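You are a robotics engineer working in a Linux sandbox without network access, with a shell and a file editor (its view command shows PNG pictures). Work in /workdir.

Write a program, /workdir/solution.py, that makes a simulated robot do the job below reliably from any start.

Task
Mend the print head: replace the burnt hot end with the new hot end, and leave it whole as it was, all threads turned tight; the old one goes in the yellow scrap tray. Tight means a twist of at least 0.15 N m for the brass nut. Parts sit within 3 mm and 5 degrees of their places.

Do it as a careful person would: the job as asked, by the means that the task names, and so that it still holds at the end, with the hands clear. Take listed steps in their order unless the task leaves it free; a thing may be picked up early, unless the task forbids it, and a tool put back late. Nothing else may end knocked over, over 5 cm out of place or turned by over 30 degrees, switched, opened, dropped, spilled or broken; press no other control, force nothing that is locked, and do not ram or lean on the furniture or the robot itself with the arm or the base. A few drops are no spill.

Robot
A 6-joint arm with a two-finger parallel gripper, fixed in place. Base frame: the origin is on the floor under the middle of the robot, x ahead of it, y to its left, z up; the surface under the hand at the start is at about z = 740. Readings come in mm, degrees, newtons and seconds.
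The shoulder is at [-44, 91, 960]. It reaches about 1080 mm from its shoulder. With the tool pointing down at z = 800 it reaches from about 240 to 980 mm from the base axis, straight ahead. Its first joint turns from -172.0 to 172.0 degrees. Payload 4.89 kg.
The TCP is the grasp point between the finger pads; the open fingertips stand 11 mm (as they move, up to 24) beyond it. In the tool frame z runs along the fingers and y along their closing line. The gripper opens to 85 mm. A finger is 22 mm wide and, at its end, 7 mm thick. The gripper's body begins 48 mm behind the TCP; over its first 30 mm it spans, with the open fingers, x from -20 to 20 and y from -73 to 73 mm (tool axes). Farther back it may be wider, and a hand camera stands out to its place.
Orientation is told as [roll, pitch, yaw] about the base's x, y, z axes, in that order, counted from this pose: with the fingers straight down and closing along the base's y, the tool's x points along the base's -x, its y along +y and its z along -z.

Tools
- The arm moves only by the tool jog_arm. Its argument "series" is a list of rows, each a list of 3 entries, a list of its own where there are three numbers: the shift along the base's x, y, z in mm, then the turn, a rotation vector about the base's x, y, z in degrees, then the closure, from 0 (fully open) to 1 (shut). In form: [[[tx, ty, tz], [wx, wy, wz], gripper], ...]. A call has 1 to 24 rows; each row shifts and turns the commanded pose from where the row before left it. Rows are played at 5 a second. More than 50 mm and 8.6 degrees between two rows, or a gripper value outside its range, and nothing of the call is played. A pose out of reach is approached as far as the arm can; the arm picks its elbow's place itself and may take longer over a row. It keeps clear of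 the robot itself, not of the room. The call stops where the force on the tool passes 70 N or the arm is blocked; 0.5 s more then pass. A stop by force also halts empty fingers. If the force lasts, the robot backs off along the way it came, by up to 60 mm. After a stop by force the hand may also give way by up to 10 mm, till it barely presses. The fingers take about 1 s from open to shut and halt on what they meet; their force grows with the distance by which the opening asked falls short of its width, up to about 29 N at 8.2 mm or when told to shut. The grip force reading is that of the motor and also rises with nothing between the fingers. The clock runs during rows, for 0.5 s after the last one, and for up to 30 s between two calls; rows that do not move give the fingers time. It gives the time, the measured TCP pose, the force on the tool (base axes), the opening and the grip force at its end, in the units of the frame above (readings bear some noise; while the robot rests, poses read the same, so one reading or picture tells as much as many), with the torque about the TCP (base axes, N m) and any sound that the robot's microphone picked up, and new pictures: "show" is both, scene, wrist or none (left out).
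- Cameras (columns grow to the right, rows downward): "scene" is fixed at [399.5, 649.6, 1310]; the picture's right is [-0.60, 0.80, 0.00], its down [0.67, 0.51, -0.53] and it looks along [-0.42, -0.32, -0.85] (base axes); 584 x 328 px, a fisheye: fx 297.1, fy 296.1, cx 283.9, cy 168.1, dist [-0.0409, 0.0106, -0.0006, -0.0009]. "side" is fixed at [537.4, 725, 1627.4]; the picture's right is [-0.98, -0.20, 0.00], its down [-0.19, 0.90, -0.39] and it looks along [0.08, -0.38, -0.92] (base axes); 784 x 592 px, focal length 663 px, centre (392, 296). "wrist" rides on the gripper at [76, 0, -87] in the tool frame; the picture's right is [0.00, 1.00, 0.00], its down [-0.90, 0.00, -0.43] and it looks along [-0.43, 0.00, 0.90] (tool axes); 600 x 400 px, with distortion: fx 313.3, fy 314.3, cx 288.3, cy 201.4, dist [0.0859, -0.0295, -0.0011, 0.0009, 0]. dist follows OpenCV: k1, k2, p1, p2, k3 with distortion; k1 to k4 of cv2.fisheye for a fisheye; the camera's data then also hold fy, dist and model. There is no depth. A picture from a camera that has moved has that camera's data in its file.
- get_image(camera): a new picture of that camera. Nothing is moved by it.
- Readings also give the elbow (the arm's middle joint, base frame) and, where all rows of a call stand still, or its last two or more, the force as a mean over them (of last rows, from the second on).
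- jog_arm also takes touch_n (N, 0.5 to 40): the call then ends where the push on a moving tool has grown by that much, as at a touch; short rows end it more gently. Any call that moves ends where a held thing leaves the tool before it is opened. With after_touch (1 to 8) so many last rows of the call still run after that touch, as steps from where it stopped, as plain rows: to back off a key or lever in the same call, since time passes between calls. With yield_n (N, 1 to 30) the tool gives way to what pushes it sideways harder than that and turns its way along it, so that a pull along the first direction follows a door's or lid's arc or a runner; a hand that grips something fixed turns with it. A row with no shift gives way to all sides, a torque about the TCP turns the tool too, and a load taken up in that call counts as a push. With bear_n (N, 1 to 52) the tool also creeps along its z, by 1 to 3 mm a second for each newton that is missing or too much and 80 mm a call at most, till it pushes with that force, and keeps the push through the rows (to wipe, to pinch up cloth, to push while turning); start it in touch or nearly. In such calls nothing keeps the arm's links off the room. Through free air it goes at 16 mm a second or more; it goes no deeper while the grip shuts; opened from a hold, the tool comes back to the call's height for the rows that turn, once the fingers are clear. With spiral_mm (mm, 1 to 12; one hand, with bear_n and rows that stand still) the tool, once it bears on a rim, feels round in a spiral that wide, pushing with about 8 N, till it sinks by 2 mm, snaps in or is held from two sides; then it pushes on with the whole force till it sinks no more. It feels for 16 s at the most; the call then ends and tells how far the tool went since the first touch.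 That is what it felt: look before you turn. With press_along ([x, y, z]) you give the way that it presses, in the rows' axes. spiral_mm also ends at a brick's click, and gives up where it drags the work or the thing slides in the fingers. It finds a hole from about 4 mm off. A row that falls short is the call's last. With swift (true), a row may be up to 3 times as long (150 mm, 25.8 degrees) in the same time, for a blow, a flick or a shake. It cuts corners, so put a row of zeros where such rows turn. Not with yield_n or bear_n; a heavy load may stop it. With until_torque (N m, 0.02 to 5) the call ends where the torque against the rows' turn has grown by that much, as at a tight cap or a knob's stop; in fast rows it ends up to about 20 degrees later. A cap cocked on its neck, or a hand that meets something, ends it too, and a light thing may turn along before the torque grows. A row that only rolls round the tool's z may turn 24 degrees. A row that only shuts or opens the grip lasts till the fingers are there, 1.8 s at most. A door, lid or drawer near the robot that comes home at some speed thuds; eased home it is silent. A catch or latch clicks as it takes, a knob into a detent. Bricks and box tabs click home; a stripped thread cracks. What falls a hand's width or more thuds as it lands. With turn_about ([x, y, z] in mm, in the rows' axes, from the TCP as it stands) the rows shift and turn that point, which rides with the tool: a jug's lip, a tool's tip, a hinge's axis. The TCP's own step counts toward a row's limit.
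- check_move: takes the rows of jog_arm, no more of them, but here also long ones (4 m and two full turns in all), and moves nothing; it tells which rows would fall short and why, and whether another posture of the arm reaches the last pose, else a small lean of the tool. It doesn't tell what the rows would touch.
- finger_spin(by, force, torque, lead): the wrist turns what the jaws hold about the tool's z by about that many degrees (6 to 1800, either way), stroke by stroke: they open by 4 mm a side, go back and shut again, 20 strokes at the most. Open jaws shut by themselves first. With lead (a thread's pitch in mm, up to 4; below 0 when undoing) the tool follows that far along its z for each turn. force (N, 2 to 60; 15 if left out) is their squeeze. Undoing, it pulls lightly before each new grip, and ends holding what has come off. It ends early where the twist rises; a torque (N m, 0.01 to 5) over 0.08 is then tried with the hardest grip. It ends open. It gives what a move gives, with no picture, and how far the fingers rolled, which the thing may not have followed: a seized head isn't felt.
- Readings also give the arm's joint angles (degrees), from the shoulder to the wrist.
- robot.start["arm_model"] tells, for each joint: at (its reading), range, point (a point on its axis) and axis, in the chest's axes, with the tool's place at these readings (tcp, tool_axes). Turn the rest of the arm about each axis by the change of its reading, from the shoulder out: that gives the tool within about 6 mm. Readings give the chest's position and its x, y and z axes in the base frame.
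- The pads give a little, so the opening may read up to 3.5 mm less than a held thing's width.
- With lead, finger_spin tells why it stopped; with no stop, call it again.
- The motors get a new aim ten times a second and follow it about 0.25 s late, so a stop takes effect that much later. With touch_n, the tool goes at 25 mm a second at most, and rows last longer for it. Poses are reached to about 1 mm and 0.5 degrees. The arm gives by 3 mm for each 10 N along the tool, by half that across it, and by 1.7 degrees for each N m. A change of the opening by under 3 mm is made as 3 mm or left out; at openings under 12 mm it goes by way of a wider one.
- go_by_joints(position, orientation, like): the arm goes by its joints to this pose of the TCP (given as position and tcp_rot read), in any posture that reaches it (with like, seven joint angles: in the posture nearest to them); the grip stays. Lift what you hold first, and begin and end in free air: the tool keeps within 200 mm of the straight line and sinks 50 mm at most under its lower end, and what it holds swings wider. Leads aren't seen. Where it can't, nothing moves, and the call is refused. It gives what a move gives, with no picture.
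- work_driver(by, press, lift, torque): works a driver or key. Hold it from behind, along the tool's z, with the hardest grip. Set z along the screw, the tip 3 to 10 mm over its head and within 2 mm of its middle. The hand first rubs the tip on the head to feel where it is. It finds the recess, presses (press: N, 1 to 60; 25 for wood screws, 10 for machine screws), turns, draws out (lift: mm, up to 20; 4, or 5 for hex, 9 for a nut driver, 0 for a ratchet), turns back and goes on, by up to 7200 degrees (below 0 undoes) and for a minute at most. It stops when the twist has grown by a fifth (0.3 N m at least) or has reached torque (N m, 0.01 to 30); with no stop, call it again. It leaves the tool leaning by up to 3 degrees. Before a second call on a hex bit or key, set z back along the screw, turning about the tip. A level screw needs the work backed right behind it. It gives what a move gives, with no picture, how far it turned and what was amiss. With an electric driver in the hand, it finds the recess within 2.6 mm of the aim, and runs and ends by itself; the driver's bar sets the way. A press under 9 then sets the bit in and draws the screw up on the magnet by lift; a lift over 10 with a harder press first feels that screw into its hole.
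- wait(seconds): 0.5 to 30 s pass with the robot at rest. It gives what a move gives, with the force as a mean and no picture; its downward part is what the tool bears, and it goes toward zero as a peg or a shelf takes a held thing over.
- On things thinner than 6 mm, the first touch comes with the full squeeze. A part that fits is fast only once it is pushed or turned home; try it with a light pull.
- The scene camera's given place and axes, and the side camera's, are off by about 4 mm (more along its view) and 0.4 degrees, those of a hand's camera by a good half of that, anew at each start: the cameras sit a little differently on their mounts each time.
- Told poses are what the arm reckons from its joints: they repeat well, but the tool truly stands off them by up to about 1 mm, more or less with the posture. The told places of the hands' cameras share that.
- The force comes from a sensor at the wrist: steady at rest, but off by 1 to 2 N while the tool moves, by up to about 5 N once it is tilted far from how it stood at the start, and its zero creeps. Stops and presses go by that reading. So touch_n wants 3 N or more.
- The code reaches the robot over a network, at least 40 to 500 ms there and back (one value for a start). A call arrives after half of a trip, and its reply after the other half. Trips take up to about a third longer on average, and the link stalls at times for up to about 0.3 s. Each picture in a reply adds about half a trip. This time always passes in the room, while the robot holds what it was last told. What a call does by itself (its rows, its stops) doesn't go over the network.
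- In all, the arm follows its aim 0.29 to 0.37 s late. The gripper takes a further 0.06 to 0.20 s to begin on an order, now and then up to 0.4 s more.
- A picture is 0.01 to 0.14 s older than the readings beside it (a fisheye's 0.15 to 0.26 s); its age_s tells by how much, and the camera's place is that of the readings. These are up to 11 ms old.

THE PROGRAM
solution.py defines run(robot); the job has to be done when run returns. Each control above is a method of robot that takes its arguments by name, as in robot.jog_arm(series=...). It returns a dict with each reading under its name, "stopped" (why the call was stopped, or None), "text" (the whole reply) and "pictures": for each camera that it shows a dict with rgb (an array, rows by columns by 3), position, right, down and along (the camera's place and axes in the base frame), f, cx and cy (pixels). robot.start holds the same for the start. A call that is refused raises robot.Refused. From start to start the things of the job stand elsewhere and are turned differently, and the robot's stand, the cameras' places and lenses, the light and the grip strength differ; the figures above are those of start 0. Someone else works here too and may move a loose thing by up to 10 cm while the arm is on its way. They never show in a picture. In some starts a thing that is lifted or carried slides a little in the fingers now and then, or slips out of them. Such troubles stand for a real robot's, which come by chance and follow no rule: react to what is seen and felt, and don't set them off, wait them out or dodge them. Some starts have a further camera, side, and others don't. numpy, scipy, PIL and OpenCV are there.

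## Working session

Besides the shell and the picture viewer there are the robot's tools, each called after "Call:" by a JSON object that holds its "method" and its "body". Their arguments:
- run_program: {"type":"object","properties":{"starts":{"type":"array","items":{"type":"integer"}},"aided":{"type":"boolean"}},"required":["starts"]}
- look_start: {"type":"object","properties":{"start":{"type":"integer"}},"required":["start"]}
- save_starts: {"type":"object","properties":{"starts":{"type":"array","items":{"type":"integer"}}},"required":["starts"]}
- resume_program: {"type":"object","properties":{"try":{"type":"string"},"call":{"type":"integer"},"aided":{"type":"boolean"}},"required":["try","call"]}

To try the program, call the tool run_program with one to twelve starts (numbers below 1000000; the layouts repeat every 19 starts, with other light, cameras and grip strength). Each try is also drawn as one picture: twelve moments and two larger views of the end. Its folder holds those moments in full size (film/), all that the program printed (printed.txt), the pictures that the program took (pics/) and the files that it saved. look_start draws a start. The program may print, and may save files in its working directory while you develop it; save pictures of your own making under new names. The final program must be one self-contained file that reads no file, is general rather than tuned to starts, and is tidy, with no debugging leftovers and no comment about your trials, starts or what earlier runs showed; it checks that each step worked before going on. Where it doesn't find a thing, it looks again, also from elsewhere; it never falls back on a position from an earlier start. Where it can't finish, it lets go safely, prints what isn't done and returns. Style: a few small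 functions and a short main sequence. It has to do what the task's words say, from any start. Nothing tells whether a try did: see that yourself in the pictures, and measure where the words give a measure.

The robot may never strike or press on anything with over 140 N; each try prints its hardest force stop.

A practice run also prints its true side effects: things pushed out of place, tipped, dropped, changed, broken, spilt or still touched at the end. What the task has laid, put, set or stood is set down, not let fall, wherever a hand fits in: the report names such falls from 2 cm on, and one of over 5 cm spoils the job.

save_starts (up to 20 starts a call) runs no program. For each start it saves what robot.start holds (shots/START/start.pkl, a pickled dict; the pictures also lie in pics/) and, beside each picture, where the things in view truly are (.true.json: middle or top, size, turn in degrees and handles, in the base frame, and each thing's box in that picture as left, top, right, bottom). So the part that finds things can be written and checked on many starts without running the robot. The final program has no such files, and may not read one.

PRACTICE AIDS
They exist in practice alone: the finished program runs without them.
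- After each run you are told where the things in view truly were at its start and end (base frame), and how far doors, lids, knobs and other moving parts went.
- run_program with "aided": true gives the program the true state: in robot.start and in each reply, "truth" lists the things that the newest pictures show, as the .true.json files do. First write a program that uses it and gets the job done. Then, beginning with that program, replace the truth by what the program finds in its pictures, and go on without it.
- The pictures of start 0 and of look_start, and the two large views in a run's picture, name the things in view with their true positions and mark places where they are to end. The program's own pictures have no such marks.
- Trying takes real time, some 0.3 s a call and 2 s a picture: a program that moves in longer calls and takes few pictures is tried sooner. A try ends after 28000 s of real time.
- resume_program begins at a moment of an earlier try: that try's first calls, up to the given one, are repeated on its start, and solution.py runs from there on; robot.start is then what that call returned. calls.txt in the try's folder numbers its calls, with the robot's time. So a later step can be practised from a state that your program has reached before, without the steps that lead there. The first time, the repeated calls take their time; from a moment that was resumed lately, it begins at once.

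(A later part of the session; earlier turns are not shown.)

View /workdir/pics/m.png

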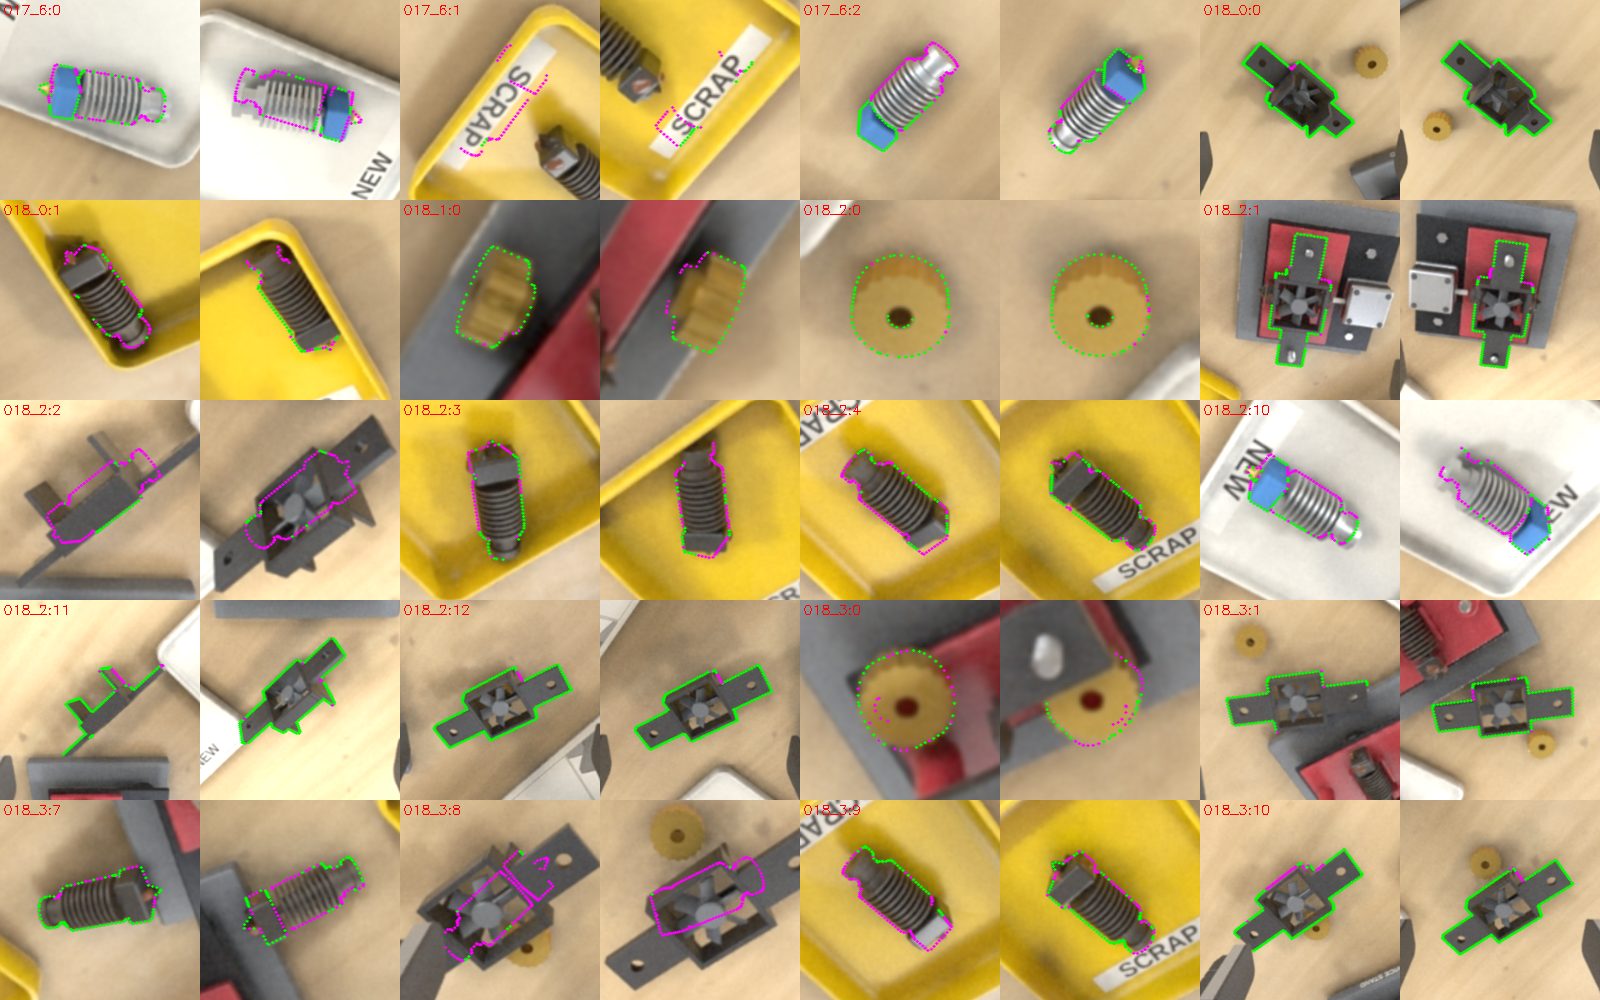

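```bash
cd /workdir; ls dev dev/src runs | head -80; wc -l dev/src/*; cat dev/src/a_shapes.py
```

```text
dev:
G.json
PM.pkl
base.py
build.sh
bundle.py
core.py
ev
exp.sh
geo.py
lg
model.py
mont.py
ov.py
rl.py
show.py
src
src_v1
t_detect.py
t_search.py

dev/src:
a_shapes.py
b_vision.py
c_arm.py
d_bench.py
e_job.py
z_dev.py

runs:
002_start0
003_start0
004_start0
005_start0
006_start0
007_start20
007_start21
007_start22
007_start23
007_start24
007_start25
007_start26
007_start27
007_start28
007_start29
007_start30
007_start31
008_start0
009_start1
009_start11
009_start2
009_start3
009_start4
009_start5
009_start6
009_start8
010_start6
011_start6
012_start8
013_start1
014_start8
015_start8
016_start6
017_start6
018_start0
018_start1
018_start2
018_start3
  227 dev/src/a_shapes.py
  294 dev/src/b_vision.py
  129 dev/src/c_arm.py
  255 dev/src/d_bench.py
  332 dev/src/e_job.py
  106 dev/src/z_dev.py
 1343 total
"""Replace the burnt hot end of a print head with the new one.

The wrist camera finds every part by fitting a solid model to the picture's edges; the fingers
move each part with guarded approaches, and each step is checked before the next begins.
Lengths are in mm, angles in degrees, poses are 4 x 4 matrices in the base frame.
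"""
from dataclasses import dataclass
from functools import lru_cache
from itertools import product

import cv2
import numpy as np
from scipy.ndimage import gaussian_filter, map_coordinates
from scipy.optimize import least_squares
from scipy.spatial import ConvexHull
from scipy.spatial.transform import Rotation


class Failure(Exception):
    """The job cannot go on."""


# ---------------------------------------------------------------- poses

def placed(turn, position=(0, 0, 0)):
    matrix = np.eye(4)
    matrix[:3, :3], matrix[:3, 3] = turn, position
    return matrix


def pose(position=(0, 0, 0), yaw=0.0, pitch=0.0, roll=0.0):
    return placed(Rotation.from_euler("xyz", [roll, pitch, yaw], degrees=True).as_matrix(), position)


def aligning(first, second):
    """A turn that brings one direction onto another."""
    return placed(Rotation.align_vectors([second], [first])[0].as_matrix())


DOWN = pose(pitch=180)
inverse = np.linalg.inv


def nudge(step):
    """A small move, given as three shifts and three turns."""
    return pose(step[:3], step[5], step[4], step[3])


def raised(matrix, height):
    return pose((0, 0, height)) @ matrix


def at_height(matrix, z):
    return raised(matrix, z - matrix[2, 3])


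def apply(matrix, points):
    return np.asarray(points, float) @ matrix[:3, :3].T + matrix[:3, 3]


def unit(vectors):
    return vectors / (np.linalg.norm(vectors, axis=-1, keepdims=True) + 1e-9)


def heading(matrix):
    return np.degrees(np.arctan2(-matrix[0, 1], matrix[1, 1]))


def wrapped(angle, period=360):
    return (angle + period / 2) % period - period / 2


def turn_between(start, end):
    return Rotation.from_matrix(end[:3, :3] @ start[:3, :3].T).as_rotvec(degrees=True)


def angle_between(start, end):
    return np.linalg.norm(turn_between(start, end))


def gap(first, second, axes=3):
    return np.linalg.norm((first - second)[:axes, 3])


def slant(direction, upright=(0, 0, 1)):
    return np.degrees(np.arccos(np.clip(direction @ np.transpose(upright), -1, 1)))


def grid(*ranges):
    return np.stack(np.meshgrid(*ranges), -1)


# ---------------------------------------------------------------- models of the things

COLOURS = {
    "wood": (205, 170, 120), "finger": (58, 54, 49), "grey": (84, 85, 86), "black": (26, 25, 25),
    "red": (135, 38, 41), "steel": (150, 147, 141), "dark": (52, 49, 47), "brass": (155, 118, 42),
    "bore": (47, 33, 16), "blue": (60, 115, 195), "fins": (115, 113, 108), "burnt": (46, 37, 31),
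    "white": (215, 212, 202), "yellow": (220, 170, 20),
}
WOOD, FINGER = 0, 1
BLACK_LEVEL = 20.0
PAINTS = np.array(list(COLOURS.values())) + BLACK_LEVEL
OPPONENTS = np.array([[0.2, 0.2, 0.2], [1, -1, 0], [0.5, 0.5, -1]]).T
TONES = np.log(PAINTS) @ OPPONENTS


def post(x, y, radius, zs, sides=16):
    return [(x + radius * np.cos(a), y + radius * np.sin(a), z)
            for a in np.arange(sides) * 2 * np.pi / sides for z in zs]


def rod(xs, radius, z=0.0):
    return [(x, y, z + h) for y, h, x in post(0, 0, radius, xs)]


def box(xs, ys, zs, corner=0.0):
    if not corner:
        return [(x, y, z) for x in xs for y in ys for z in zs]
    return [point for x in (xs[0] + corner, xs[1] - corner) for y in (ys[0] + corner, ys[1] - corner)
            for point in post(x, y, corner, zs, 12)]


class Shape:
    """A rigid thing made of convex solids, each given as its colour and its corners."""

    def __init__(self, *solids):
        self.colours = np.array([list(COLOURS).index(colour) for colour, _ in solids])
        self.corners = np.vstack([corners for _, corners in solids])
        self.spans = np.cumsum([len(corners) for _, corners in solids])[:-1]
        self.centre = (self.corners.min(0) + self.corners.max(0)) / 2
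        self.radius = np.linalg.norm(self.corners - self.centre, axis=1).max()
        self.planes, self.triangles, edges = [], [], []
        for colour, (_, corners) in zip(self.colours, solids):
            hull = ConvexHull(corners)
            self.planes.append(np.unique(hull.equations.round(5), axis=0).astype(np.float32))
            self.triangles.extend(hull.points[hull.simplices])
            for (i, k), j in np.ndenumerate(hull.neighbors):
                if i < j and hull.equations[i, :3] @ hull.equations[j, :3] < 0.9999:
                    edges.append((hull.points[np.delete(hull.simplices[i], k)], hull.equations[[i, j]], colour))
        self.ends, self.faces, self.edge_colours = (np.array(column) for column in zip(*edges))

    def skin(self, spacing):
        """Points spread over the solids' faces."""
        shares = np.random.default_rng(0).dirichlet([0.6] * 3, 200)
        points = np.vstack([self.corners, *(shares @ np.array(self.triangles))])
        return points[np.unique((points / spacing).round() @ [1, 1e3, 1e6], return_index=True)[1]]

    def distance(self, points):
        """About how far points lie outside; below zero within."""
        return np.min([(points @ planes[:, :3].T + planes[:, 3]).max(-1) for planes in self.planes], axis=0)

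    def outline(self, eye, spacing):
        """Points on the solids' contours as seen from eye, with their outward directions and colours."""
        facing = self.faces @ np.append(eye, 1) > 0
        edges = np.flatnonzero(facing[:, 0] != facing[:, 1])
        along = self.ends[edges, 1] - self.ends[edges, 0]
        lengths = np.linalg.norm(along, axis=1)
        marks = np.arange(spacing / 2, lengths.sum() - 1e-6, spacing)
        which = np.searchsorted(lengths.cumsum(), marks)
        edges, along = edges[which], along[which]
        points = self.ends[edges, 1] - unit(along) * (lengths.cumsum()[which] - marks)[:, None]
        outward = unit(np.cross(along, points - eye))
        outward *= np.sign((outward * self.faces[edges, :, :3].sum(1)).sum(1))[:, None]
        return points, outward, self.edge_colours[edges]


def hot_end(block, metal, nozzle):
    return Shape((block, box((16.8, 26.8), (-7.7, 7.7), (-10.3, 10.3))), (nozzle, rod([28], 3.4) + rod([33.6], 0.7)),
                 (metal, rod((-13, 13.2), 11.2)), (metal, rod((-16.3, -13), 8)), (metal, rod((-22.6, -16.3), 6.3)),
                 (metal, rod((-26.4, -22.6), 8)))


def tray(colour, height):
    rim, foot = box((-65, 65), (-57.5, 57.5), [height], 12), box((-62, 62), (-54.5, 54.5), [0], 12)
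    walls = [[point for point in rim + foot if side * point[axis] > limit]
             for axis, limit in ((0, 58), (1, 51)) for side in (-1, 1)]
    return Shape(*[(colour, solid) for solid in walls + [foot + box((-62, 62), (-54.5, 54.5), [4], 12)]])


def tip_length(width):
    """How far the fingertips stand beyond the TCP at this opening."""
    return float(np.interp(width, [0, 12, 25, 35, 42, 59, 72, 85], [23.7, 24.1, 23.7, 23, 22, 19.1, 15.5, 10.6]))


@lru_cache
def fingers(width):
    """The gripper at this opening, in the tool frame."""
    tip, solids = tip_length(width), []
    for side in (-1, 1):
        def across(*offsets):
            return [side * (width / 2 + offset) for offset in offsets]
        solids += [box((-11, 11), across(0, 8), (tip - 39, tip)),
                   box((-7, 7), across(5, 13), (tip - 9, tip - 6)) + box((-12, 12), across(2, 20), (tip - 58, tip - 44)),
                   box((-15, 15), across(10, 36), (tip - 58, tip - 50)) + box((-19, 19), (side * 10, side * 70), (-80, -65))]
    return Shape(*[("finger", solid) for solid in solids])


# The head's origin lies on the table midway between its posts; x points to the nozzle, y to the nut.
HEAD = Shape(
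    ("grey", box((-79.6, 55.2), (-72.3, 72.3), (0, 13.1))),
    ("black", box((-76.9, 32.6), (-55.7, 55.7), (27.7, 32.1))),
    ("red", box((-33.5, 29.4), (-51.7, 51.7), (32.1, 36.4))),
    ("steel", box((-75.7, -40.7), (-17.6, 17.6), (32.1, 39.1), 3)),
    ("black", box((-75.2, -41.2), (-17.1, 17.1), (39.1, 53.3), 3)),
    ("steel", box((-75.7, -40.7), (-17.6, 17.6), (53.3, 55.3), 3)),
    *[("dark", post(x, y, 2.3, (55.3, 57.4), 8)) for x in (-71.4, -45.2) for y in (-13.1, 13.1)],
    *[("steel", post(-55.4, y, 3.8, (32.1, 34.9), 8)) for y in (-40.4, 40.4)],
    ("white", rod((-40.7, -29.7), 2.1, 47)),
    *[("red", box(xs, (side * inner, side * 14.7), (36.4, top)))
      for side in (-1, 1) for xs, inner, top in (((-12, 12), 11.5, 45.3), ((-22, -17), 6.5, 50))],
    *[("red", post(0, y, 6.9, (36.4, 66.6))) for y in (-43.1, 43.1)],
    ("steel", post(0, -43.1, 2.8, (66.6, 75.9), 8)),
    ("steel", post(0, 43.1, 2.8, (66.6, 80.2), 8)))
SHROUD = Shape(
    ("dark", box((-21, 21), (-21, 21), (20.2, 33))),
    ("dark", box((-10.9, 10.9), (-54.1, 54.1), (28.3, 33))),
    *[("dark", box((-12.8, 12.8), (side * 18.3, side * 21), (0, 20.2))) for side in (-1, 1)])
NUT = Shape(("brass", post(0, 0, 12.4, (4.2, 14), 20)), ("brass", post(0, 0, 7, (0, 4.2))),
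            ("bore", post(0, 0, 3.2, (-0.05, 14.05), 12)))
NEW = hot_end("blue", "fins", "brass")
BURNT = hot_end("burnt", "burnt", "burnt")
SCRAP_TRAY = tray("yellow", 25)
SPARES_TRAY = tray("white", 12)
# What stands behind the fingers, in the tool frame: the palm, the camera, a box opposite it and the wrist.
HAND = Shape(("finger", box((-20, 20), (-38, 38), (-78, -48))), ("finger", box((52, 100), (-25, 25), (-125, -72))),
             ("finger", box((-64, 0), (-25, 25), (-135, -85))), ("finger", post(0, 0, 42, (-200, -82)))).skin(8)
```

```bash
cd /workdir; cat dev/src/b_vision.py
```

```text
# ---------------------------------------------------------------- seeing

SHADOW = np.array([0.3, 0, 0])   # the tone that a shadow takes away
PATCH = 112


def cast(eye, rays, scene):
    """Depth (in ray lengths) and colour of what each ray meets first in a list of (shape, pose)."""
    depth, colour = np.full(len(rays), np.inf), np.full(len(rays), WOOD)
    for shape, place in scene:
        start = apply(inverse(place), eye).astype(np.float32)
        ways = (rays @ place[:3, :3]).astype(np.float32)
        near = np.flatnonzero(np.linalg.norm(np.cross(unit(ways), shape.centre - start), axis=1) < shape.radius)
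        ways = ways[near].T
        for planes, paint in zip(shape.planes, shape.colours) if len(near) else ():
            slope = planes[:, :3] @ ways
            slope[slope == 0] = 1e-9
            reach = -(planes[:, :3] @ start + planes[:, 3])[:, None] / slope
            enter = np.where(slope < 0, reach, 0).max(0)
            hit = (enter < np.where(slope > 0, reach, np.inf).min(0)) & (enter < depth[near]) & (enter > 0)
            depth[near[hit]], colour[near[hit]] = enter[hit], paint
    return depth, colour


def from_above(points, scene):
    """Height and colour of the uppermost thing over each point of an (x, y) grid."""
    flat = points.reshape(-1, 2)
    eye = np.append(flat.mean(0), 9000)
    depth, colour = cast(eye, np.column_stack([flat, np.zeros(len(flat))]) - eye, scene)
    return 9000 * (1 - depth.reshape(points.shape[:2])), colour.reshape(points.shape[:2])


def widened(image, reach):
    return cv2.dilate(np.float32(image), cv2.getStructuringElement(cv2.MORPH_ELLIPSE, (2 * int(reach) + 1,) * 2))


def likeness(tones, colour):
    """How much pixels look like a colour, from 0 to 1."""
    tolerance = np.append(0.24, 0.1 + 0.22 * np.abs(TONES[colour, 1:]))
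    return np.exp(-0.5 * (((tones - TONES[colour]) / tolerance) ** 2).sum(-1)).astype(np.float32)


def white_balance(rgb):
    """Gains that give the table, which fills most of a picture from high up, its model colour."""
    pixels = rgb[:len(rgb) * 3 // 5].reshape(-1, 3) + BLACK_LEVEL
    woody = likeness(np.log(pixels) @ OPPONENTS, WOOD)
    return PAINTS[WOOD] / np.median(pixels[woody > 0.3 * np.percentile(woody, 90)], 0)


class View:
    """A picture of the wrist camera with its geometry."""

    def __init__(self, picture, tool, width, mount, gains):
        self.image = ((cv2.GaussianBlur(picture["rgb"].astype(np.float32), (0, 0), 0.7) + BLACK_LEVEL)
                      * np.float32(gains))
        self.lens = np.array([[picture["f"], 0, picture["cx"]], [0, picture["fy"], picture["cy"]], [0, 0, 1]])
        self.dist = np.array(picture["dist"], float)
        self.camera = np.eye(4)
        self.camera[:3] = np.transpose([picture[key] for key in ("right", "down", "along", "position")])
        self.camera = self.camera @ mount
        self.tool = tool
        self.hand = (fingers(round(width)), tool)

    @property
    def eye(self):
        return self.camera[:3, 3]

    def project(self, points):
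        local = apply(inverse(self.camera), points)
        x, y = np.moveaxis(np.clip(local[..., :2] / np.maximum(local[..., 2:], 1), -1.2, 1.2), -1, 0)
        k1, k2, p1, p2, k3 = self.dist
        rr = x * x + y * y
        gain = 1 + rr * (k1 + rr * (k2 + rr * k3))
        bent = np.stack([x * gain + 2 * p1 * x * y + p2 * (rr + 2 * x * x),
                         y * gain + 2 * p2 * x * y + p1 * (rr + 2 * y * y)], -1)
        return bent * self.lens.diagonal()[:2] + self.lens[:2, 2]

    def rays(self, pixels):
        flat = cv2.undistortPoints(np.reshape(pixels, (-1, 1, 2)).astype(float), self.lens, self.dist)[:, 0]
        return np.column_stack([flat, np.ones(len(flat))]) @ self.camera[:3, :3].T

    def inside(self, pixels):
        return ((pixels >= 2) & (pixels < np.array(self.image.shape[1::-1]) - 3)).all(-1)

    def sample(self, pixels):
        return cv2.remap(self.image, pixels.astype(np.float32), None, cv2.INTER_LINEAR,
                         borderMode=cv2.BORDER_REPLICATE)

    def flatten(self, points, z):
        """The picture's tones at a grid of (x, y) points on a level plane, and which of them are in sight."""
        points = np.dstack([points, np.full(points.shape[:2], z)])
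        pixels = self.project(points)
        seen = self.inside(pixels)
        seen[seen] = cast(self.eye, points[seen] - self.eye, [self.hand])[1] != FINGER
        return np.log(self.sample(pixels)) @ OPPONENTS, seen


def edges_of(view, shape, place, scene, reach):
    """A shape's visible contour: points, normals in the picture, and the offsets and strengths of edges nearby."""
    eye = apply(inverse(place), view.eye)
    pixel = np.linalg.norm(eye) / view.lens[0, 0]
    points, outward, colour = shape.outline(eye, 3 * pixel)
    inner, outer = (apply(place, points + side * 1.5 * pixel * outward) for side in (-1, 1))
    depth, seen = cast(view.eye, np.vstack([inner, outer]) - view.eye, [(shape, place), view.hand] + scene)
    (depth_in, depth_out), (seen_in, seen_out) = np.split(depth, 2), np.split(seen, 2)
    step = 2 * (PAINTS[seen_out] - PAINTS[seen_in]) / (PAINTS[seen_out] + PAINTS[seen_in]) @ OPPONENTS
    contrast = np.linalg.norm(step, axis=1)
    centre = view.project(apply(place, points))
    keep = ((seen_in == colour) & (depth_in > 0.95) & (depth_out > 0.995) & (seen_out != FINGER)
            & (contrast > 0.3) & view.inside(centre))
    if keep.sum() < 12:
        return None
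    normal = unit(view.project(outer) - view.project(inner))[keep]
    offsets = np.arange(-reach - 1.5, reach + 1.6, 0.5)
    line = view.sample(centre[keep, None] + offsets[:, None] * normal[:, None])
    change = (line[:, 4:] - line[:, :-4]) / line.mean(1, keepdims=True) @ OPPONENTS
    rise = (change * unit(step[keep])[:, None]).sum(-1) / contrast[keep, None]
    before, here, after = rise[:, :-2], rise[:, 1:-1], rise[:, 2:]
    peak = (here > before) & (here >= after) & (here > 0)
    spots = offsets[3:-3] + 0.25 * peak * (before - after) / np.minimum(before + after - 2 * here, -1e-6)
    return points[keep], normal, spots, peak * np.minimum(2 * here, 1) ** 2


def slopes_of(view, place, points, normals):
    """How far contour points move across the contour for each small move of the thing, then of the camera."""
    moves = [nudge(step) for step in 0.01 * np.eye(6)]
    places = [place @ move for move in moves] + [view.camera @ inverse(view.camera @ move) @ place for move in moves]
    start = view.project(apply(place, points))
    return np.transpose([((view.project(apply(moved, points)) - start) * normals).sum(1) / 0.01 for moved in places])


def align(slopes, spots, strengths, spread, so_far, reach):
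    """The step in the unknowns that brings contour points onto edges, and the share of points that find one."""
    step = np.zeros(len(spread))
    for blur in np.geomspace(reach / 2, 0.7, 12):
        votes = strengths * np.exp(-0.5 * ((spots - (slopes @ step)[:, None]) / blur) ** 2)
        support = votes.sum(1) / (votes.sum(1) + 0.1)
        aims = (votes * spots).sum(1) / (votes.sum(1) + 1e-9)
        weighted = slopes.T * support / (2 * blur) ** 2
        step = np.linalg.solve(weighted @ slopes + np.diag(spread ** -2.0), weighted @ aims - so_far / spread ** 2)
    return step, support.mean()


def fit(views, shape, place, scene, spread, reaches=(12, 6, 3)):
    """Refine a pose on the edges; spread tells how far each of its six values may be off.

    With six more values the camera's place on its mount is refined too.
    Returns the pose, the support that it has in the edges and the correction of the mount.
    """
    spread = np.maximum(np.append(spread, np.zeros(12 - len(spread))), 1e-3)
    total, mount, support = np.zeros(12), np.eye(4), 0.0
    for reach in reaches:
        found = [(view, edges_of(view, shape, place, scene, reach)) for view in views]
        found = [(slopes_of(view, place, *edges[:2]), *edges[2:]) for view, edges in found if edges]
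        if not found:
            return place, 0.0, mount
        step, support = align(*(np.vstack(column) for column in zip(*found)), spread, total, reach)
        total, place, mount = total + step, place @ nudge(step[:6]), mount @ nudge(step[6:])
        for view in views:
            view.camera = view.camera @ nudge(step[6:])
    return place, support, mount


def colour_match(view, shape, place, scene):
    """How well the picture shows the shape's main colours where they should be, from 0 to 1."""
    corners = view.project(apply(place, shape.corners))
    pixels = grid(*np.linspace(corners.min(0), corners.max(0), 36).T).reshape(-1, 2)
    rays = view.rays(pixels)
    depth, colour = cast(view.eye, rays, [(shape, place)])
    seen = (depth < cast(view.eye, rays, [view.hand] + scene)[0]) & view.inside(pixels)
    if seen.sum() < 0.3 * np.isfinite(depth).sum() + 1:
        return 0.0
    tones = np.log(view.sample(pixels[None]))[0] @ OPPONENTS
    return min(likeness(tones[seen & (colour == c)], c).mean() for c in main_colours(colour[seen]))


def main_colours(colours):
    return [c for c in np.unique(colours) if c != WOOD and (colours == c).sum() > 0.055 * (colours != WOOD).sum()]


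def candidates(view, shape, rest, period, count=3):
    """Scores and poses at which the picture resembles the shape, lying like rest but for its place and heading."""
    corners = apply(rest, shape.corners)
    cell = (view.eye[2] - corners[:, 2].mean()) / 130
    ahead = view.camera[:3, 2]
    points = grid(*[np.arange(-170, 171) * cell] * 2) + (view.eye - ahead * 130 * cell / ahead[2])[:2]
    half = int(np.linalg.norm(corners[:, :2], axis=1).max() / cell) + 5
    patch = grid(*[np.arange(-half, half + 1) * cell] * 2)
    heights, plan = from_above(patch, [(shape, rest)])
    ring = (cv2.dilate(np.uint8(plan != WOOD), np.ones((9, 9))) > 0) & (plan == WOOD)
    yaws, colours = np.arange(0, period, 12), main_colours(plan)
    scores = np.ones((len(yaws), *points.shape[:2]), np.float32)
    for colour in colours:
        tones, seen = view.flatten(points, np.median(heights[plan == colour]))
        alike = likeness(tones, colour) * seen
        pattern = np.float32((plan == colour) / (plan == colour).sum() - 0.7 * ring / ring.sum())
        for score, yaw in zip(scores, yaws):
            turned = cv2.warpAffine(pattern, cv2.getRotationMatrix2D((half, half), -float(yaw), 1), pattern.shape)
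            score *= np.maximum(cv2.filter2D(alike, -1, turned, borderType=cv2.BORDER_CONSTANT), 0.01)
    for _ in range(count):
        k, row, column = best = np.unravel_index(scores.argmax(), scores.shape)
        yield scores[best] ** (1 / len(colours)), pose((*points[row, column], 0), yaws[k]) @ rest
        near = np.linalg.norm(points - points[row, column], axis=-1) < half * cell * 0.6
        scores[np.abs(wrapped(yaws - yaws[k], period)) < 40] *= ~near


class Evidence:
    """For each colour of a shape, where a picture shows it (up to 1) rather than the known scene (down to -1)."""

    def __init__(self, view, shape, scene, table):
        self.view, size = view, view.image.shape[1::-1]
        pixels = grid(*[np.arange(0.5, length, 2) for length in size])
        rays = view.rays(pixels)
        depth, expected = cast(view.eye, rays, [view.hand] + scene)
        self.heights, expected = (
            cv2.resize(np.float32(layer).reshape(pixels.shape[:2]), size, interpolation=cv2.INTER_NEAREST)
            for layer in (np.where(expected == WOOD, table, view.eye[2] + rays[:, 2] * depth), expected))
        tones = np.log(view.image) @ OPPONENTS
        con = np.max([np.maximum(likeness(tones, colour), 0.7 * likeness(tones + SHADOW, colour)) * widened(expected == colour, 3)
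                      for colour in np.unique(expected).astype(int)], axis=0)
        pros = {colour: likeness(tones, colour) for colour in shape.colours}
        self.images = {colour: (pro - con) / (pro + con + 0.04) * (1 - widened(expected == FINGER, 8)) for colour, pro in pros.items()}

    def at(self, points, colour):
        """The evidence that this colour fills the points; none where they are out of sight."""
        pixels = self.view.project(points)
        column, row = np.moveaxis(np.clip(pixels.round(), 0, np.array(self.heights.shape[::-1]) - 1).astype(int), -1, 0)
        return self.images[colour][row, column] * (points[..., 2] > self.heights[row, column]) * self.view.inside(pixels)

    def focus(self, middle, reach):
        """Keep a small patch round a point, without what may hide that point."""
        scale = PATCH / 2 / reach * np.linalg.norm(self.view.eye - middle) / self.view.lens[0, 0]
        self.zoom = np.column_stack([scale * np.eye(2), PATCH / 2 - scale * self.view.project(middle)])
        open_to_view = widened(self.heights, 2) < middle[2]
        self.patches = {colour: cv2.warpAffine(np.where(open_to_view, image, np.maximum(image, 0)), self.zoom, (PATCH, PATCH))
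                        for colour, image in self.images.items()}

    def covered(self, shape, corners):
        """The evidence under the shape's silhouette, for each of many sets of its corners."""
        pixels = (8 * (self.view.project(corners) @ self.zoom[:, :2] + self.zoom[:, 2])).round().astype(np.int32)
        solids, sums = np.split(pixels, shape.spans, axis=1), np.zeros(len(corners))
        for (colour, patch), i in product(self.patches.items(), range(len(corners))):
            mask = np.zeros((PATCH, PATCH), np.float32)
            for k in np.flatnonzero(shape.colours == colour):
                cv2.fillConvexPoly(mask, cv2.convexHull(solids[k][i]), 1, shift=3)
            sums[i] += np.vdot(mask, patch)
        return sums


def evolve(score, turns, centres, size):
    """The best poses that random trials find, starting from many and dropping the poor ones as the steps shrink."""
    chance, scores = np.random.default_rng(0), score(turns, centres)
    for count, rounds, step in ((150, 12, 1.0), (50, 40, 0.6), (20, 70, 0.3), (8, 80, 0.12)):
        best = np.argsort(-scores)[:count]
        turns, centres, scores = turns[best], centres[best], scores[best]
        for _ in range(rounds):
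            steps = chance.normal(0, step, (count, 6)) * (chance.random((count, 6)) < 0.6)
            new_turns, new_centres = turns @ Rotation.from_rotvec(0.25 * steps[:, 3:]).as_matrix(), centres + size * steps[:, :3]
            new_scores = score(new_turns, new_centres)
            better = new_scores > scores
            turns[better], centres[better], scores[better] = new_turns[better], new_centres[better], new_scores[better]
    return [placed(turns[i], centres[i]) for i in np.argsort(-scores)]


def search(views, shape, spot, scene, table):
    """Poses near a spot at which a shape, resting in any way, fills the silhouettes in several pictures."""
    voxel, reach, chance = 2 + shape.radius / 30, shape.radius + 25, np.random.default_rng(0)
    corner = np.append(spot[:2, 3] - reach, table - 2 * voxel)
    points = grid(*[np.arange(low, high, voxel) for low, high in zip(corner, spot[:3, 3] + reach)]).swapaxes(0, 1)
    room = np.min([points[..., 2] - table] + [other.distance(apply(inverse(place), points)) for other, place in scene], axis=0)
    clues = [Evidence(view, shape, scene, table) for view in views]
    volume = np.mean([clue.at(points, shape.colours[0]) for clue in clues], axis=0)
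    odds = np.maximum(gaussian_filter(np.where(room > 0, volume, -0.5), 1.5).ravel(), 1e-3) ** 6
    middles = chance.choice(points.reshape(-1, 3), 1500, p=odds / odds.sum())
    for clue in clues:
        clue.focus(np.median(middles, 0), 1.5 * shape.radius + 10)
    pivot = shape.corners[:shape.spans[0]].mean(0)
    corners, skin = shape.corners - pivot, shape.skin(shape.radius / 5) - pivot

    def score(turns, centres):
        backs = turns.swapaxes(1, 2)
        index = (skin @ backs + centres[:, None] - corner) / voxel
        hover = np.abs(map_coordinates(room, index.T, order=1, mode="nearest").min(0))
        covered = sum(clue.covered(shape, corners @ backs + centres[:, None]) for clue in clues)
        return covered - np.abs(covered) * 0.02 * np.clip(hover - 0.7, 0, 10)

    turns = Rotation.from_quat(chance.normal(size=(len(middles), 4))).as_matrix()
    for guess in evolve(score, turns, (middles + np.median(middles, 0)) / 2, 1.5 + shape.radius / 15)[:1]:
        guess = guess @ pose(-pivot)
        place, support, _ = fit(views, shape, guess, scene, [1.5, 1.5, 1.5, 3, 3, 3], (4, 3))
        yield guess, support * np.mean([colour_match(view, shape, guess, scene) for view in views])
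        yield place, support * np.mean([colour_match(view, shape, place, scene) for view in views])
```

```bash
cd /workdir; cat dev/src/c_arm.py dev/src/d_bench.py
```

```text
# ---------------------------------------------------------------- moving

FULL_WIDTH = 85.0
WAIST = np.array([60.0, 0.0])   # the first joint's axis
LINK_RING = 55 * unit(np.array([(0, 0, -1)] + post(0, 0, 1, (-1, 0), 8)))   # the lower half of a link's girth
STILL = [(np.zeros(3), np.zeros(3))] * 2


def bearing(matrix):
    x, y = matrix[:2, 3] - WAIST
    return np.degrees(np.arctan2(y, x))


def within_reach(matrix):
    """An upright pose of the tool, drawn towards the robot if the arm would have to stretch for it."""
    matrix, out = matrix.copy(), matrix[:2, 3] - WAIST
    reach = np.hypot(100 + np.sqrt(760 ** 2 - (matrix[2, 3] - 718) ** 2), 130)
    matrix[:2, 3] = WAIST + unit(out) * min(np.linalg.norm(out), reach)
    return matrix


class Arm:
    """Straight moves of the tool, the fingers' opening and the arm's geometry."""

    def __init__(self, robot):
        self.robot, self.reading = robot, robot.start
        model = robot.start["arm_model"]
        self.real = np.ptp(model["range"], axis=1) > 0
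        self.limits, self.axes = np.array(model["range"])[self.real], np.array(model["axis"])[self.real]
        self.pivots = np.array(model["point"])[self.real] + robot.start["chest position"]
        self.first_joints, self.first_tool = self.joints, self.tool
        self.opening = self.width

    @property
    def tool(self):
        roll, pitch, yaw = self.reading["tcp_rot"]
        return pose(self.reading["position"], yaw, pitch, roll) @ DOWN

    @property
    def joints(self):
        return np.array(self.reading["joint angles"])[self.real]

    @property
    def width(self):
        return self.reading["width"]

    def chain(self, joints):
        """The joints' places and the tool's pose at these joint angles."""
        turns = Rotation.from_rotvec(self.axes * (joints - self.first_joints)[:, None], degrees=True).as_matrix()
        moved, places = np.eye(4), []
        for pivot, turn in zip(self.pivots, turns):
            places.append(apply(moved, pivot))
            moved = moved @ placed(turn, pivot - turn @ pivot)
        return np.array(places), moved @ self.first_tool

    def posture(self, target):
        """The joint angles that come nearest to a pose of the tool."""
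        swing, guess = bearing(target) - bearing(self.first_tool), self.first_joints.copy()
        guess[[0, -1]] += swing, swing - heading(target) + heading(self.first_tool)
        joints = least_squares(lambda angles: ((self.chain(angles)[1] - target)[:3] * [200, 200, 200, 1]).ravel(),
                               guess, method="lm", max_nfev=150).x
        return np.append(joints[:-1], wrapped(joints[-1]))

    def underside(self, target):
        """Points on the underside of the arm's links at a pose of the tool; None if the arm cannot take it."""
        joints = self.posture(target)
        places, tool = self.chain(joints)
        if gap(tool, target) > 1 or np.any(np.abs(joints - self.limits.mean(1)) > np.ptp(self.limits, axis=1) / 2 - 6):
            return None
        spine = np.vstack([np.linspace(start, end, 12) for start, end in zip(places[1:], places[2:])])[8:-4]
        return (spine[:, None] + LINK_RING).reshape(-1, 3)

    def way(self, target, step):
        """Poses from here to the target, turning the way that keeps the last joint in its range."""
        start, change = self.tool, self.posture(target) - self.joints
        yaw = change[0] - change[-1]
        yaw += wrapped(heading(target) - heading(start) - yaw)
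        first, last = (turn_between(pose(yaw=heading(end)) @ DOWN, end) for end in (start, target))
        poses = []
        for share in np.linspace(0, 1, int(max(gap(start, target) / step, (abs(yaw) + np.linalg.norm(last - first)) / 8)) + 2):
            lean = Rotation.from_rotvec(first + share * (last - first), degrees=True).as_matrix()
            poses.append(placed(lean, (start + share * (target - start))[:3, 3]) @ pose(yaw=heading(start) + share * yaw) @ DOWN)
        return poses

    def jog(self, steps, **options):
        """Play (shift, turn) steps; tells whether all of them ran."""
        closure = float(np.clip(1 - self.opening / FULL_WIDTH, 0, 1))
        for first in range(0, len(steps), 24):
            rows = [[list(map(float, shift)), list(map(float, turn)), closure] for shift, turn in steps[first:first + 24]]
            self.reading = self.robot.jog_arm(series=rows, **options)
            if self.reading["stopped"]:
                return False
        return True

    def follow(self, poses, step, **options):
        steps = []
        for start, end in zip([self.tool] + poses, poses):
            count = int(gap(start, end) / step) + 1
            steps += [((end - start)[:3, 3] / count, turn_between(start, end) / count)] * count
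        return self.jog(steps, **options)

    def move(self, target, step=25.0, **options):
        return self.follow(self.way(target, step)[1:], step, **options)

    def settle(self, target):
        """Move to a pose nearby and take out what is left of the error; tells whether the tool is there."""
        for _ in range(3):
            if gap(self.tool, target) < 0.7 and angle_between(self.tool, target) < 0.7:
                break
            if not self.move(target, step=15):
                return False
        return gap(self.tool, target) < 2

    def feel(self, target, step=3.0):
        """Move gently towards the target; tells how far above it the move ended."""
        self.move(target, step, touch_n=4)
        return self.tool[2, 3] - target[2, 3]

    def set_width(self, width):
        self.opening = width
        self.jog(STILL)

    def spin(self, by, **options):
        """Turn the nut between the fingers; tells why that stopped, if it did."""
        self.reading = self.robot.finger_spin(by=by, force=20, lead=float(np.sign(by)), **options)
        self.opening = self.width
        return self.reading["stopped"] or ""


# ---------------------------------------------------------------- the things on the table

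TABLE_GUESS = 740.0
CELL = 2.0
PLAN = grid(np.arange(-200, 1100, CELL), np.arange(-600, 1100, CELL))   # the cells of the height maps
TALLEST = 275.0    # the height taken for what is neither bare table nor a known thing
MARGIN = 10.0      # the room kept round hand and part on their way
SURVEY_BEARINGS = (35, 60, 10, -15, 85, -40)
SURVEY_RADIUS, SURVEY_HEIGHT = 640.0, 410.0
LEVEL = np.array([15, 15, 0, 0, 0, 10])   # how far a thing that lies flat may be off where it is expected
X, Y, Z = np.eye(3)
SPOKES = [np.array(spoke) for spoke in post(0, 0, 1, [0], 24)]


@dataclass(eq=False)
class Thing:
    name: str
    shape: Shape
    period: int                  # the turn about its own z after which it looks the same
    place: np.ndarray = None     # where it was last seen
    lost: bool = False           # whether it may have left that place


@dataclass(eq=False)
class Part(Thing):
    seat: np.ndarray = None      # its pose in the head's frame when it is fitted
    grip: np.ndarray = None      # the tool's pose in its frame for fitting it
    width: float = 0.0           # its width in that grip
    holds: list = None           # all the ways to pinch it: point, closing line and width
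    upright: list = None         # its directions that point up when it is ready for that grip
    halfway: list = None         # and those that point up when it is a quarter turn from that
    on_head: np.ndarray = None   # its pose in the head's frame while it is there

    def facing(self, place, yaw):
        """Of the poses in which the part looks as at place, the one whose heading is nearest to yaw."""
        if self.period == 360 and place[2, 2] < 0:
            place = place @ pose(roll=180)
        return place @ pose(yaw=self.period * round(wrapped(yaw - heading(place)) / self.period))


def parts():
    nut = Part("brass nut", NUT, 6, seat=pose((0, 43.1, 72)), grip=pose((0, 0, 27), 90) @ DOWN, width=25,
               holds=[((0, 0, 7.5), spoke, 25) for spoke in SPOKES[:12]] + [((0, 0, 7), Z, 14)], upright=[Z], halfway=SPOKES)
    shroud = Part("fan shroud", SHROUD, 180, seat=pose((0, 0, 39)), grip=pose((0, 0, 45), 90) @ DOWN, width=42,
                  holds=[((0, 0, 26), X, 42), ((0, 0, 10), Y, 42), ((15, 0, 26), Y, 42), ((-15, 0, 26), Y, 42),
                         ((0, 36, 30), X, 22), ((0, -36, 30), X, 22)], upright=[Z], halfway=[X, -X])
    holds = [((0, 0, 0), np.roll(spoke, 1), 22) for spoke in SPOKES[:12]] + [((22, 0, 0), Y, 16), ((22, 0, 0), Z, 22)]
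    old = Part("burnt hot end", BURNT, 360, seat=pose((0, 0, 47)), grip=pose((26.5, 0, 16.5)) @ DOWN, width=16,
               holds=holds, upright=[Z, -Z, Y, -Y], halfway=[])
    new = Part("new hot end", NEW, 360, seat=pose((0, 0, 47)), grip=pose((0, 0, 19.7)) @ DOWN, width=22,
               holds=holds + [((3.6, 0, 0), X, 60)], upright=[Z, -Z], halfway=[Y, -Y])
    for part in (nut, shroud, old):
        part.on_head = part.seat
    return nut, shroud, old, new


def cells(points):
    """Rows and columns of the height maps under these points."""
    index = np.clip(((points[..., :2] - PLAN[0, 0]) / CELL).round(), 0, np.array(PLAN.shape[1::-1]) - 1).astype(int)
    return index[..., 1], index[..., 0]


def window(centre, reach):
    return tuple(slice(*ends) for ends in cells(centre[:2] + np.array([[-reach], [reach]])))


def headroom(relief, points):
    return (points[:, 2] - relief[cells(points)]).min()


@lru_cache
def hand_points(width):
    return np.vstack([fingers(width).skin(4), HAND])


class Bench:
    """What is known about the things on the table, and the ways to look for them and to get past them."""

    def __init__(self, robot):
        self.arm = Arm(robot)
        self.table, self.mount, self.gains = TABLE_GUESS, np.eye(4), None
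        self.bare = np.zeros(PLAN.shape[:2], bool)
        self.bases = self.head, self.scrap, self.spares = (
            Thing("print head", HEAD, 360), Thing("scrap tray", SCRAP_TRAY, 180), Thing("spares tray", SPARES_TRAY, 180))
        self.parts = self.nut, self.shroud, self.old, self.new = parts()
        self.held, self.in_hand, self.held_width = None, None, 0.0

    def scene(self, without=None):
        """Shapes and poses of the things whose places are known."""
        for part in self.parts:
            if part is self.held:
                part.place = self.arm.tool @ self.in_hand
            elif part.on_head is not None and self.head.place is not None:
                part.place = self.head.place @ part.on_head
        return [(thing.shape, thing.place) for thing in self.bases + self.parts
                if thing.place is not None and not thing.lost and thing is not without]

    def tops(self, without):
        """A height map of the table and the known things."""
        heights = np.full(self.bare.shape, self.table, np.float32)
        for shape, place in self.scene(without):
            area = window(apply(place, shape.centre), shape.radius + CELL)
            heights[area] = np.maximum(heights[area], from_above(PLAN[area], [(shape, place)])[0])
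        return heights

    def explored(self, tops):
        """The cells that hold bare table, a known thing or something small."""
        return cv2.morphologyEx(np.uint8(self.bare | (tops > self.table + 1)), cv2.MORPH_CLOSE, np.ones((33, 33))) > 0

    def relief(self, without=None, margin=0.0):
        """A height map of all that may be in the way; the rest rises steeply from the edge of what is explored."""
        tops = self.tops(without)
        beyond = cv2.distanceTransform(np.uint8(~self.explored(tops)), cv2.DIST_L2, 5)
        return widened(np.maximum(tops, self.table + TALLEST * np.minimum(beyond / (100 / CELL), 1)), margin / CELL)

    def free_spots(self):
        """Bare, roomy spots on the table near the head, the best first."""
        tops = self.tops(self.held)
        explored = self.explored(tops)
        room, inland = (CELL * cv2.distanceTransform(np.uint8(area), cv2.DIST_L2, 5)
                        for area in (explored & (tops < self.table + 1), explored))
        room[np.linalg.norm(PLAN - WAIST, axis=-1) > 850] = 0
        merit = np.minimum(room, 90) + 0.3 * np.minimum(inland, 200) - 0.2 * np.linalg.norm(PLAN - self.head.place[:2, 3], axis=-1)
        for _ in range(15):
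            best = np.unravel_index(np.where(room > 60, merit, -np.inf).argmax(), room.shape)
            if room[best] > 60:
                yield pose((*PLAN[best], self.table))
                room[window(PLAN[best], 50)] = 0

    def clear(self, tool, width, relief, least=0.0):
        """Whether the arm can take a pose with the hand that far over the relief and its links above it."""
        if headroom(relief, apply(tool, hand_points(round(width)))) < least:
            return False
        links = self.arm.underside(tool)
        return links is not None and headroom(relief, links) > 0

    def travel(self, target):
        """Go to a pose, or as low over it as keeps hand and part clear of everything."""
        relief = np.maximum(self.relief(self.held, MARGIN), self.table + 25) + MARGIN
        body = hand_points(round(self.arm.width))
        if self.held:
            body = np.vstack([body, apply(self.in_hand, self.held.shape.skin(4))])
        way = self.arm.way(target, 15)
        lowest = np.array([tool[2, 3] + max(0, -headroom(relief, apply(tool, body))) for tool in way])
        order = np.arange(len(way))
        heights = (lowest - 15 * np.abs(order - order[:, None])).max(1)
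        return self.arm.follow([at_height(tool, z) for tool, z in zip(way, heights)] + [at_height(target, lowest[-1])], 22)

    def look(self):
        picture = self.arm.robot.get_image(camera="wrist")["pictures"]["wrist"]
        if self.gains is None:
            self.gains = white_balance(picture["rgb"])
        return View(picture, self.arm.tool, self.arm.width, self.mount, self.gains)

    def look_from(self, target):
        """A picture from a pose, or from over it if that is too tight; it adds to what is known to be bare table."""
        relief = self.relief(self.held, MARGIN)
        for lift in range(0, 240, 30):
            station = within_reach(raised(target, lift))
            if self.clear(station, self.arm.width, relief, MARGIN) or station[2, 3] > self.table + TALLEST + 50:
                break
        if station[2, 3] > self.arm.tool[2, 3] + 5:
            self.arm.move(within_reach(at_height(self.arm.tool, station[2, 3])))
        self.travel(station)
        view = self.look()
        area = window(view.eye, 1.3 * (view.eye[2] - self.table))
        tones, seen = view.flatten(PLAN[area], self.table)
        woody = seen & (np.abs(tones - TONES[WOOD] + (0.1, 0, 0)) < (0.5, 0.09, 0.16)).all(-1)
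        self.bare[area] |= cv2.morphologyEx(np.uint8(woody), cv2.MORPH_OPEN, np.ones((7, 7))) > 0
        return view

    def look_at(self, place, height, yaw, back=0.0):
        """A picture of a place with the tool at this height over the table and this far short of it."""
        return self.look_from(pose((*place[:2, 3], self.table + height), yaw) @ pose((-back, 0, 0)) @ DOWN)

    def overviews(self, place=None):
        """Pictures from high up: of a place from three sides, then of the whole table."""
        for turn in (0, 120, -120) if place is not None else ():
            yield self.look_at(place, 260, bearing(place) + turn, 40)
        for angle in SURVEY_BEARINGS:
            yield self.look_from(pose(yaw=angle) @ pose((SURVEY_RADIUS, 0, self.table + SURVEY_HEIGHT)) @ DOWN)

    def judge(self, thing, view, guess, spread=LEVEL):
        """The thing's pose near the guess, and how well the picture bears it out."""
        scene = self.scene(thing)
        place, support, _ = fit([view], thing.shape, guess, scene, spread)
        return place, support * colour_match(view, thing.shape, place, scene)

    def detect(self, thing, view, height=0.0):
        """Search a whole picture for a thing that lies flat, that high over the table; tells whether it is there."""
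        guesses = candidates(view, thing.shape, pose((0, 0, self.table + height)), thing.period)
        place, quality = max((self.judge(thing, view, guess) for score, guess in guesses if score > 0.25),
                             key=lambda found: found[1], default=(None, 0))
        if quality > 0.2:
            thing.place = place
        return quality > 0.2

    def track(self, thing, view, spread=LEVEL):
        """Refresh the pose of a thing that should be where it was; tells whether it is."""
        self.scene()
        place, quality = self.judge(thing, view, thing.place, spread)
        there = gap(place, thing.place) < np.interp(quality, [0.08, 0.1, 0.25, 0.4], [0, 2.5, 3, 8])
        if there:
            thing.place = place
        return there

    def find(self, *wanted):
        """Look for the head or the trays, first where they were last seen."""
        for view in self.overviews(wanted[0].place):
            wanted = [thing for thing in wanted if not self.detect(thing, view)]
            if not wanted:
                return
        raise Failure(f"the {wanted[0].name} was not found")

    def hints(self, part, view):
        """Spots at which a picture shows something of the part's colours that the known things do not explain."""
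        tops, area = self.tops(part), window(view.eye, 1.3 * (view.eye[2] - self.table))
        points = np.dstack([PLAN[area], tops[area] + 8])
        clues = np.maximum(Evidence(view, part.shape, self.scene(part), self.table).at(points, part.shape.colours[0]), 0) * self.explored(tops)[area]
        clues = gaussian_filter(clues, (5 + part.shape.radius / 5) / CELL)
        for _ in range(2):
            best = np.unravel_index(clues.argmax(), clues.shape)
            if clues[best] > 0.15:
                near = np.linalg.norm(PLAN[area] - PLAN[area][best], axis=-1) < part.shape.radius + 20
                clues[near] = 0
                yield pose((*PLAN[area][best], tops[area][near].max()))

    def locate(self, part):
        """Find a part in whatever way it lies."""
        self.scene()
        part.lost, part.on_head = True, None
        self.arm.move(raised(self.arm.tool, 40))
        self.arm.set_width(FULL_WIDTH)
        for overview in self.overviews(part.place):
            for base in self.bases:
                self.track(base, overview) or self.detect(base, overview)
            for spot in self.hints(part, overview):
                height = spot[2, 3] - self.table + part.shape.radius + 45
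                views = [self.look_at(spot, height, bearing(spot) + turn, 25) for turn in (135, 45, -45, -135)]
                for base, view in product(self.bases, views):
                    self.track(base, view)
                place, quality = max(search(views, part.shape, spot, self.scene(part), self.table), key=lambda found: found[1])
                if quality > 0.15:
                    part.place, part.lost = place, False
                    return self.note_if_fitted(part)
        raise Failure(f"the {part.name} was not found")

    def note_if_fitted(self, part):
        """Count a part to the head if it sits in its place; the nut may stand higher on its stud."""
        place = inverse(self.head.place) @ part.facing(part.place, heading(self.head.place))
        seat = raised(part.seat, np.clip(place[2, 3] - part.seat[2, 3], 0, 9) if part is self.nut else 0)
        if gap(place, seat) < 2.5 and angle_between(place, seat) < (12 if part.period != 180 else 4):
            part.on_head = seat
```

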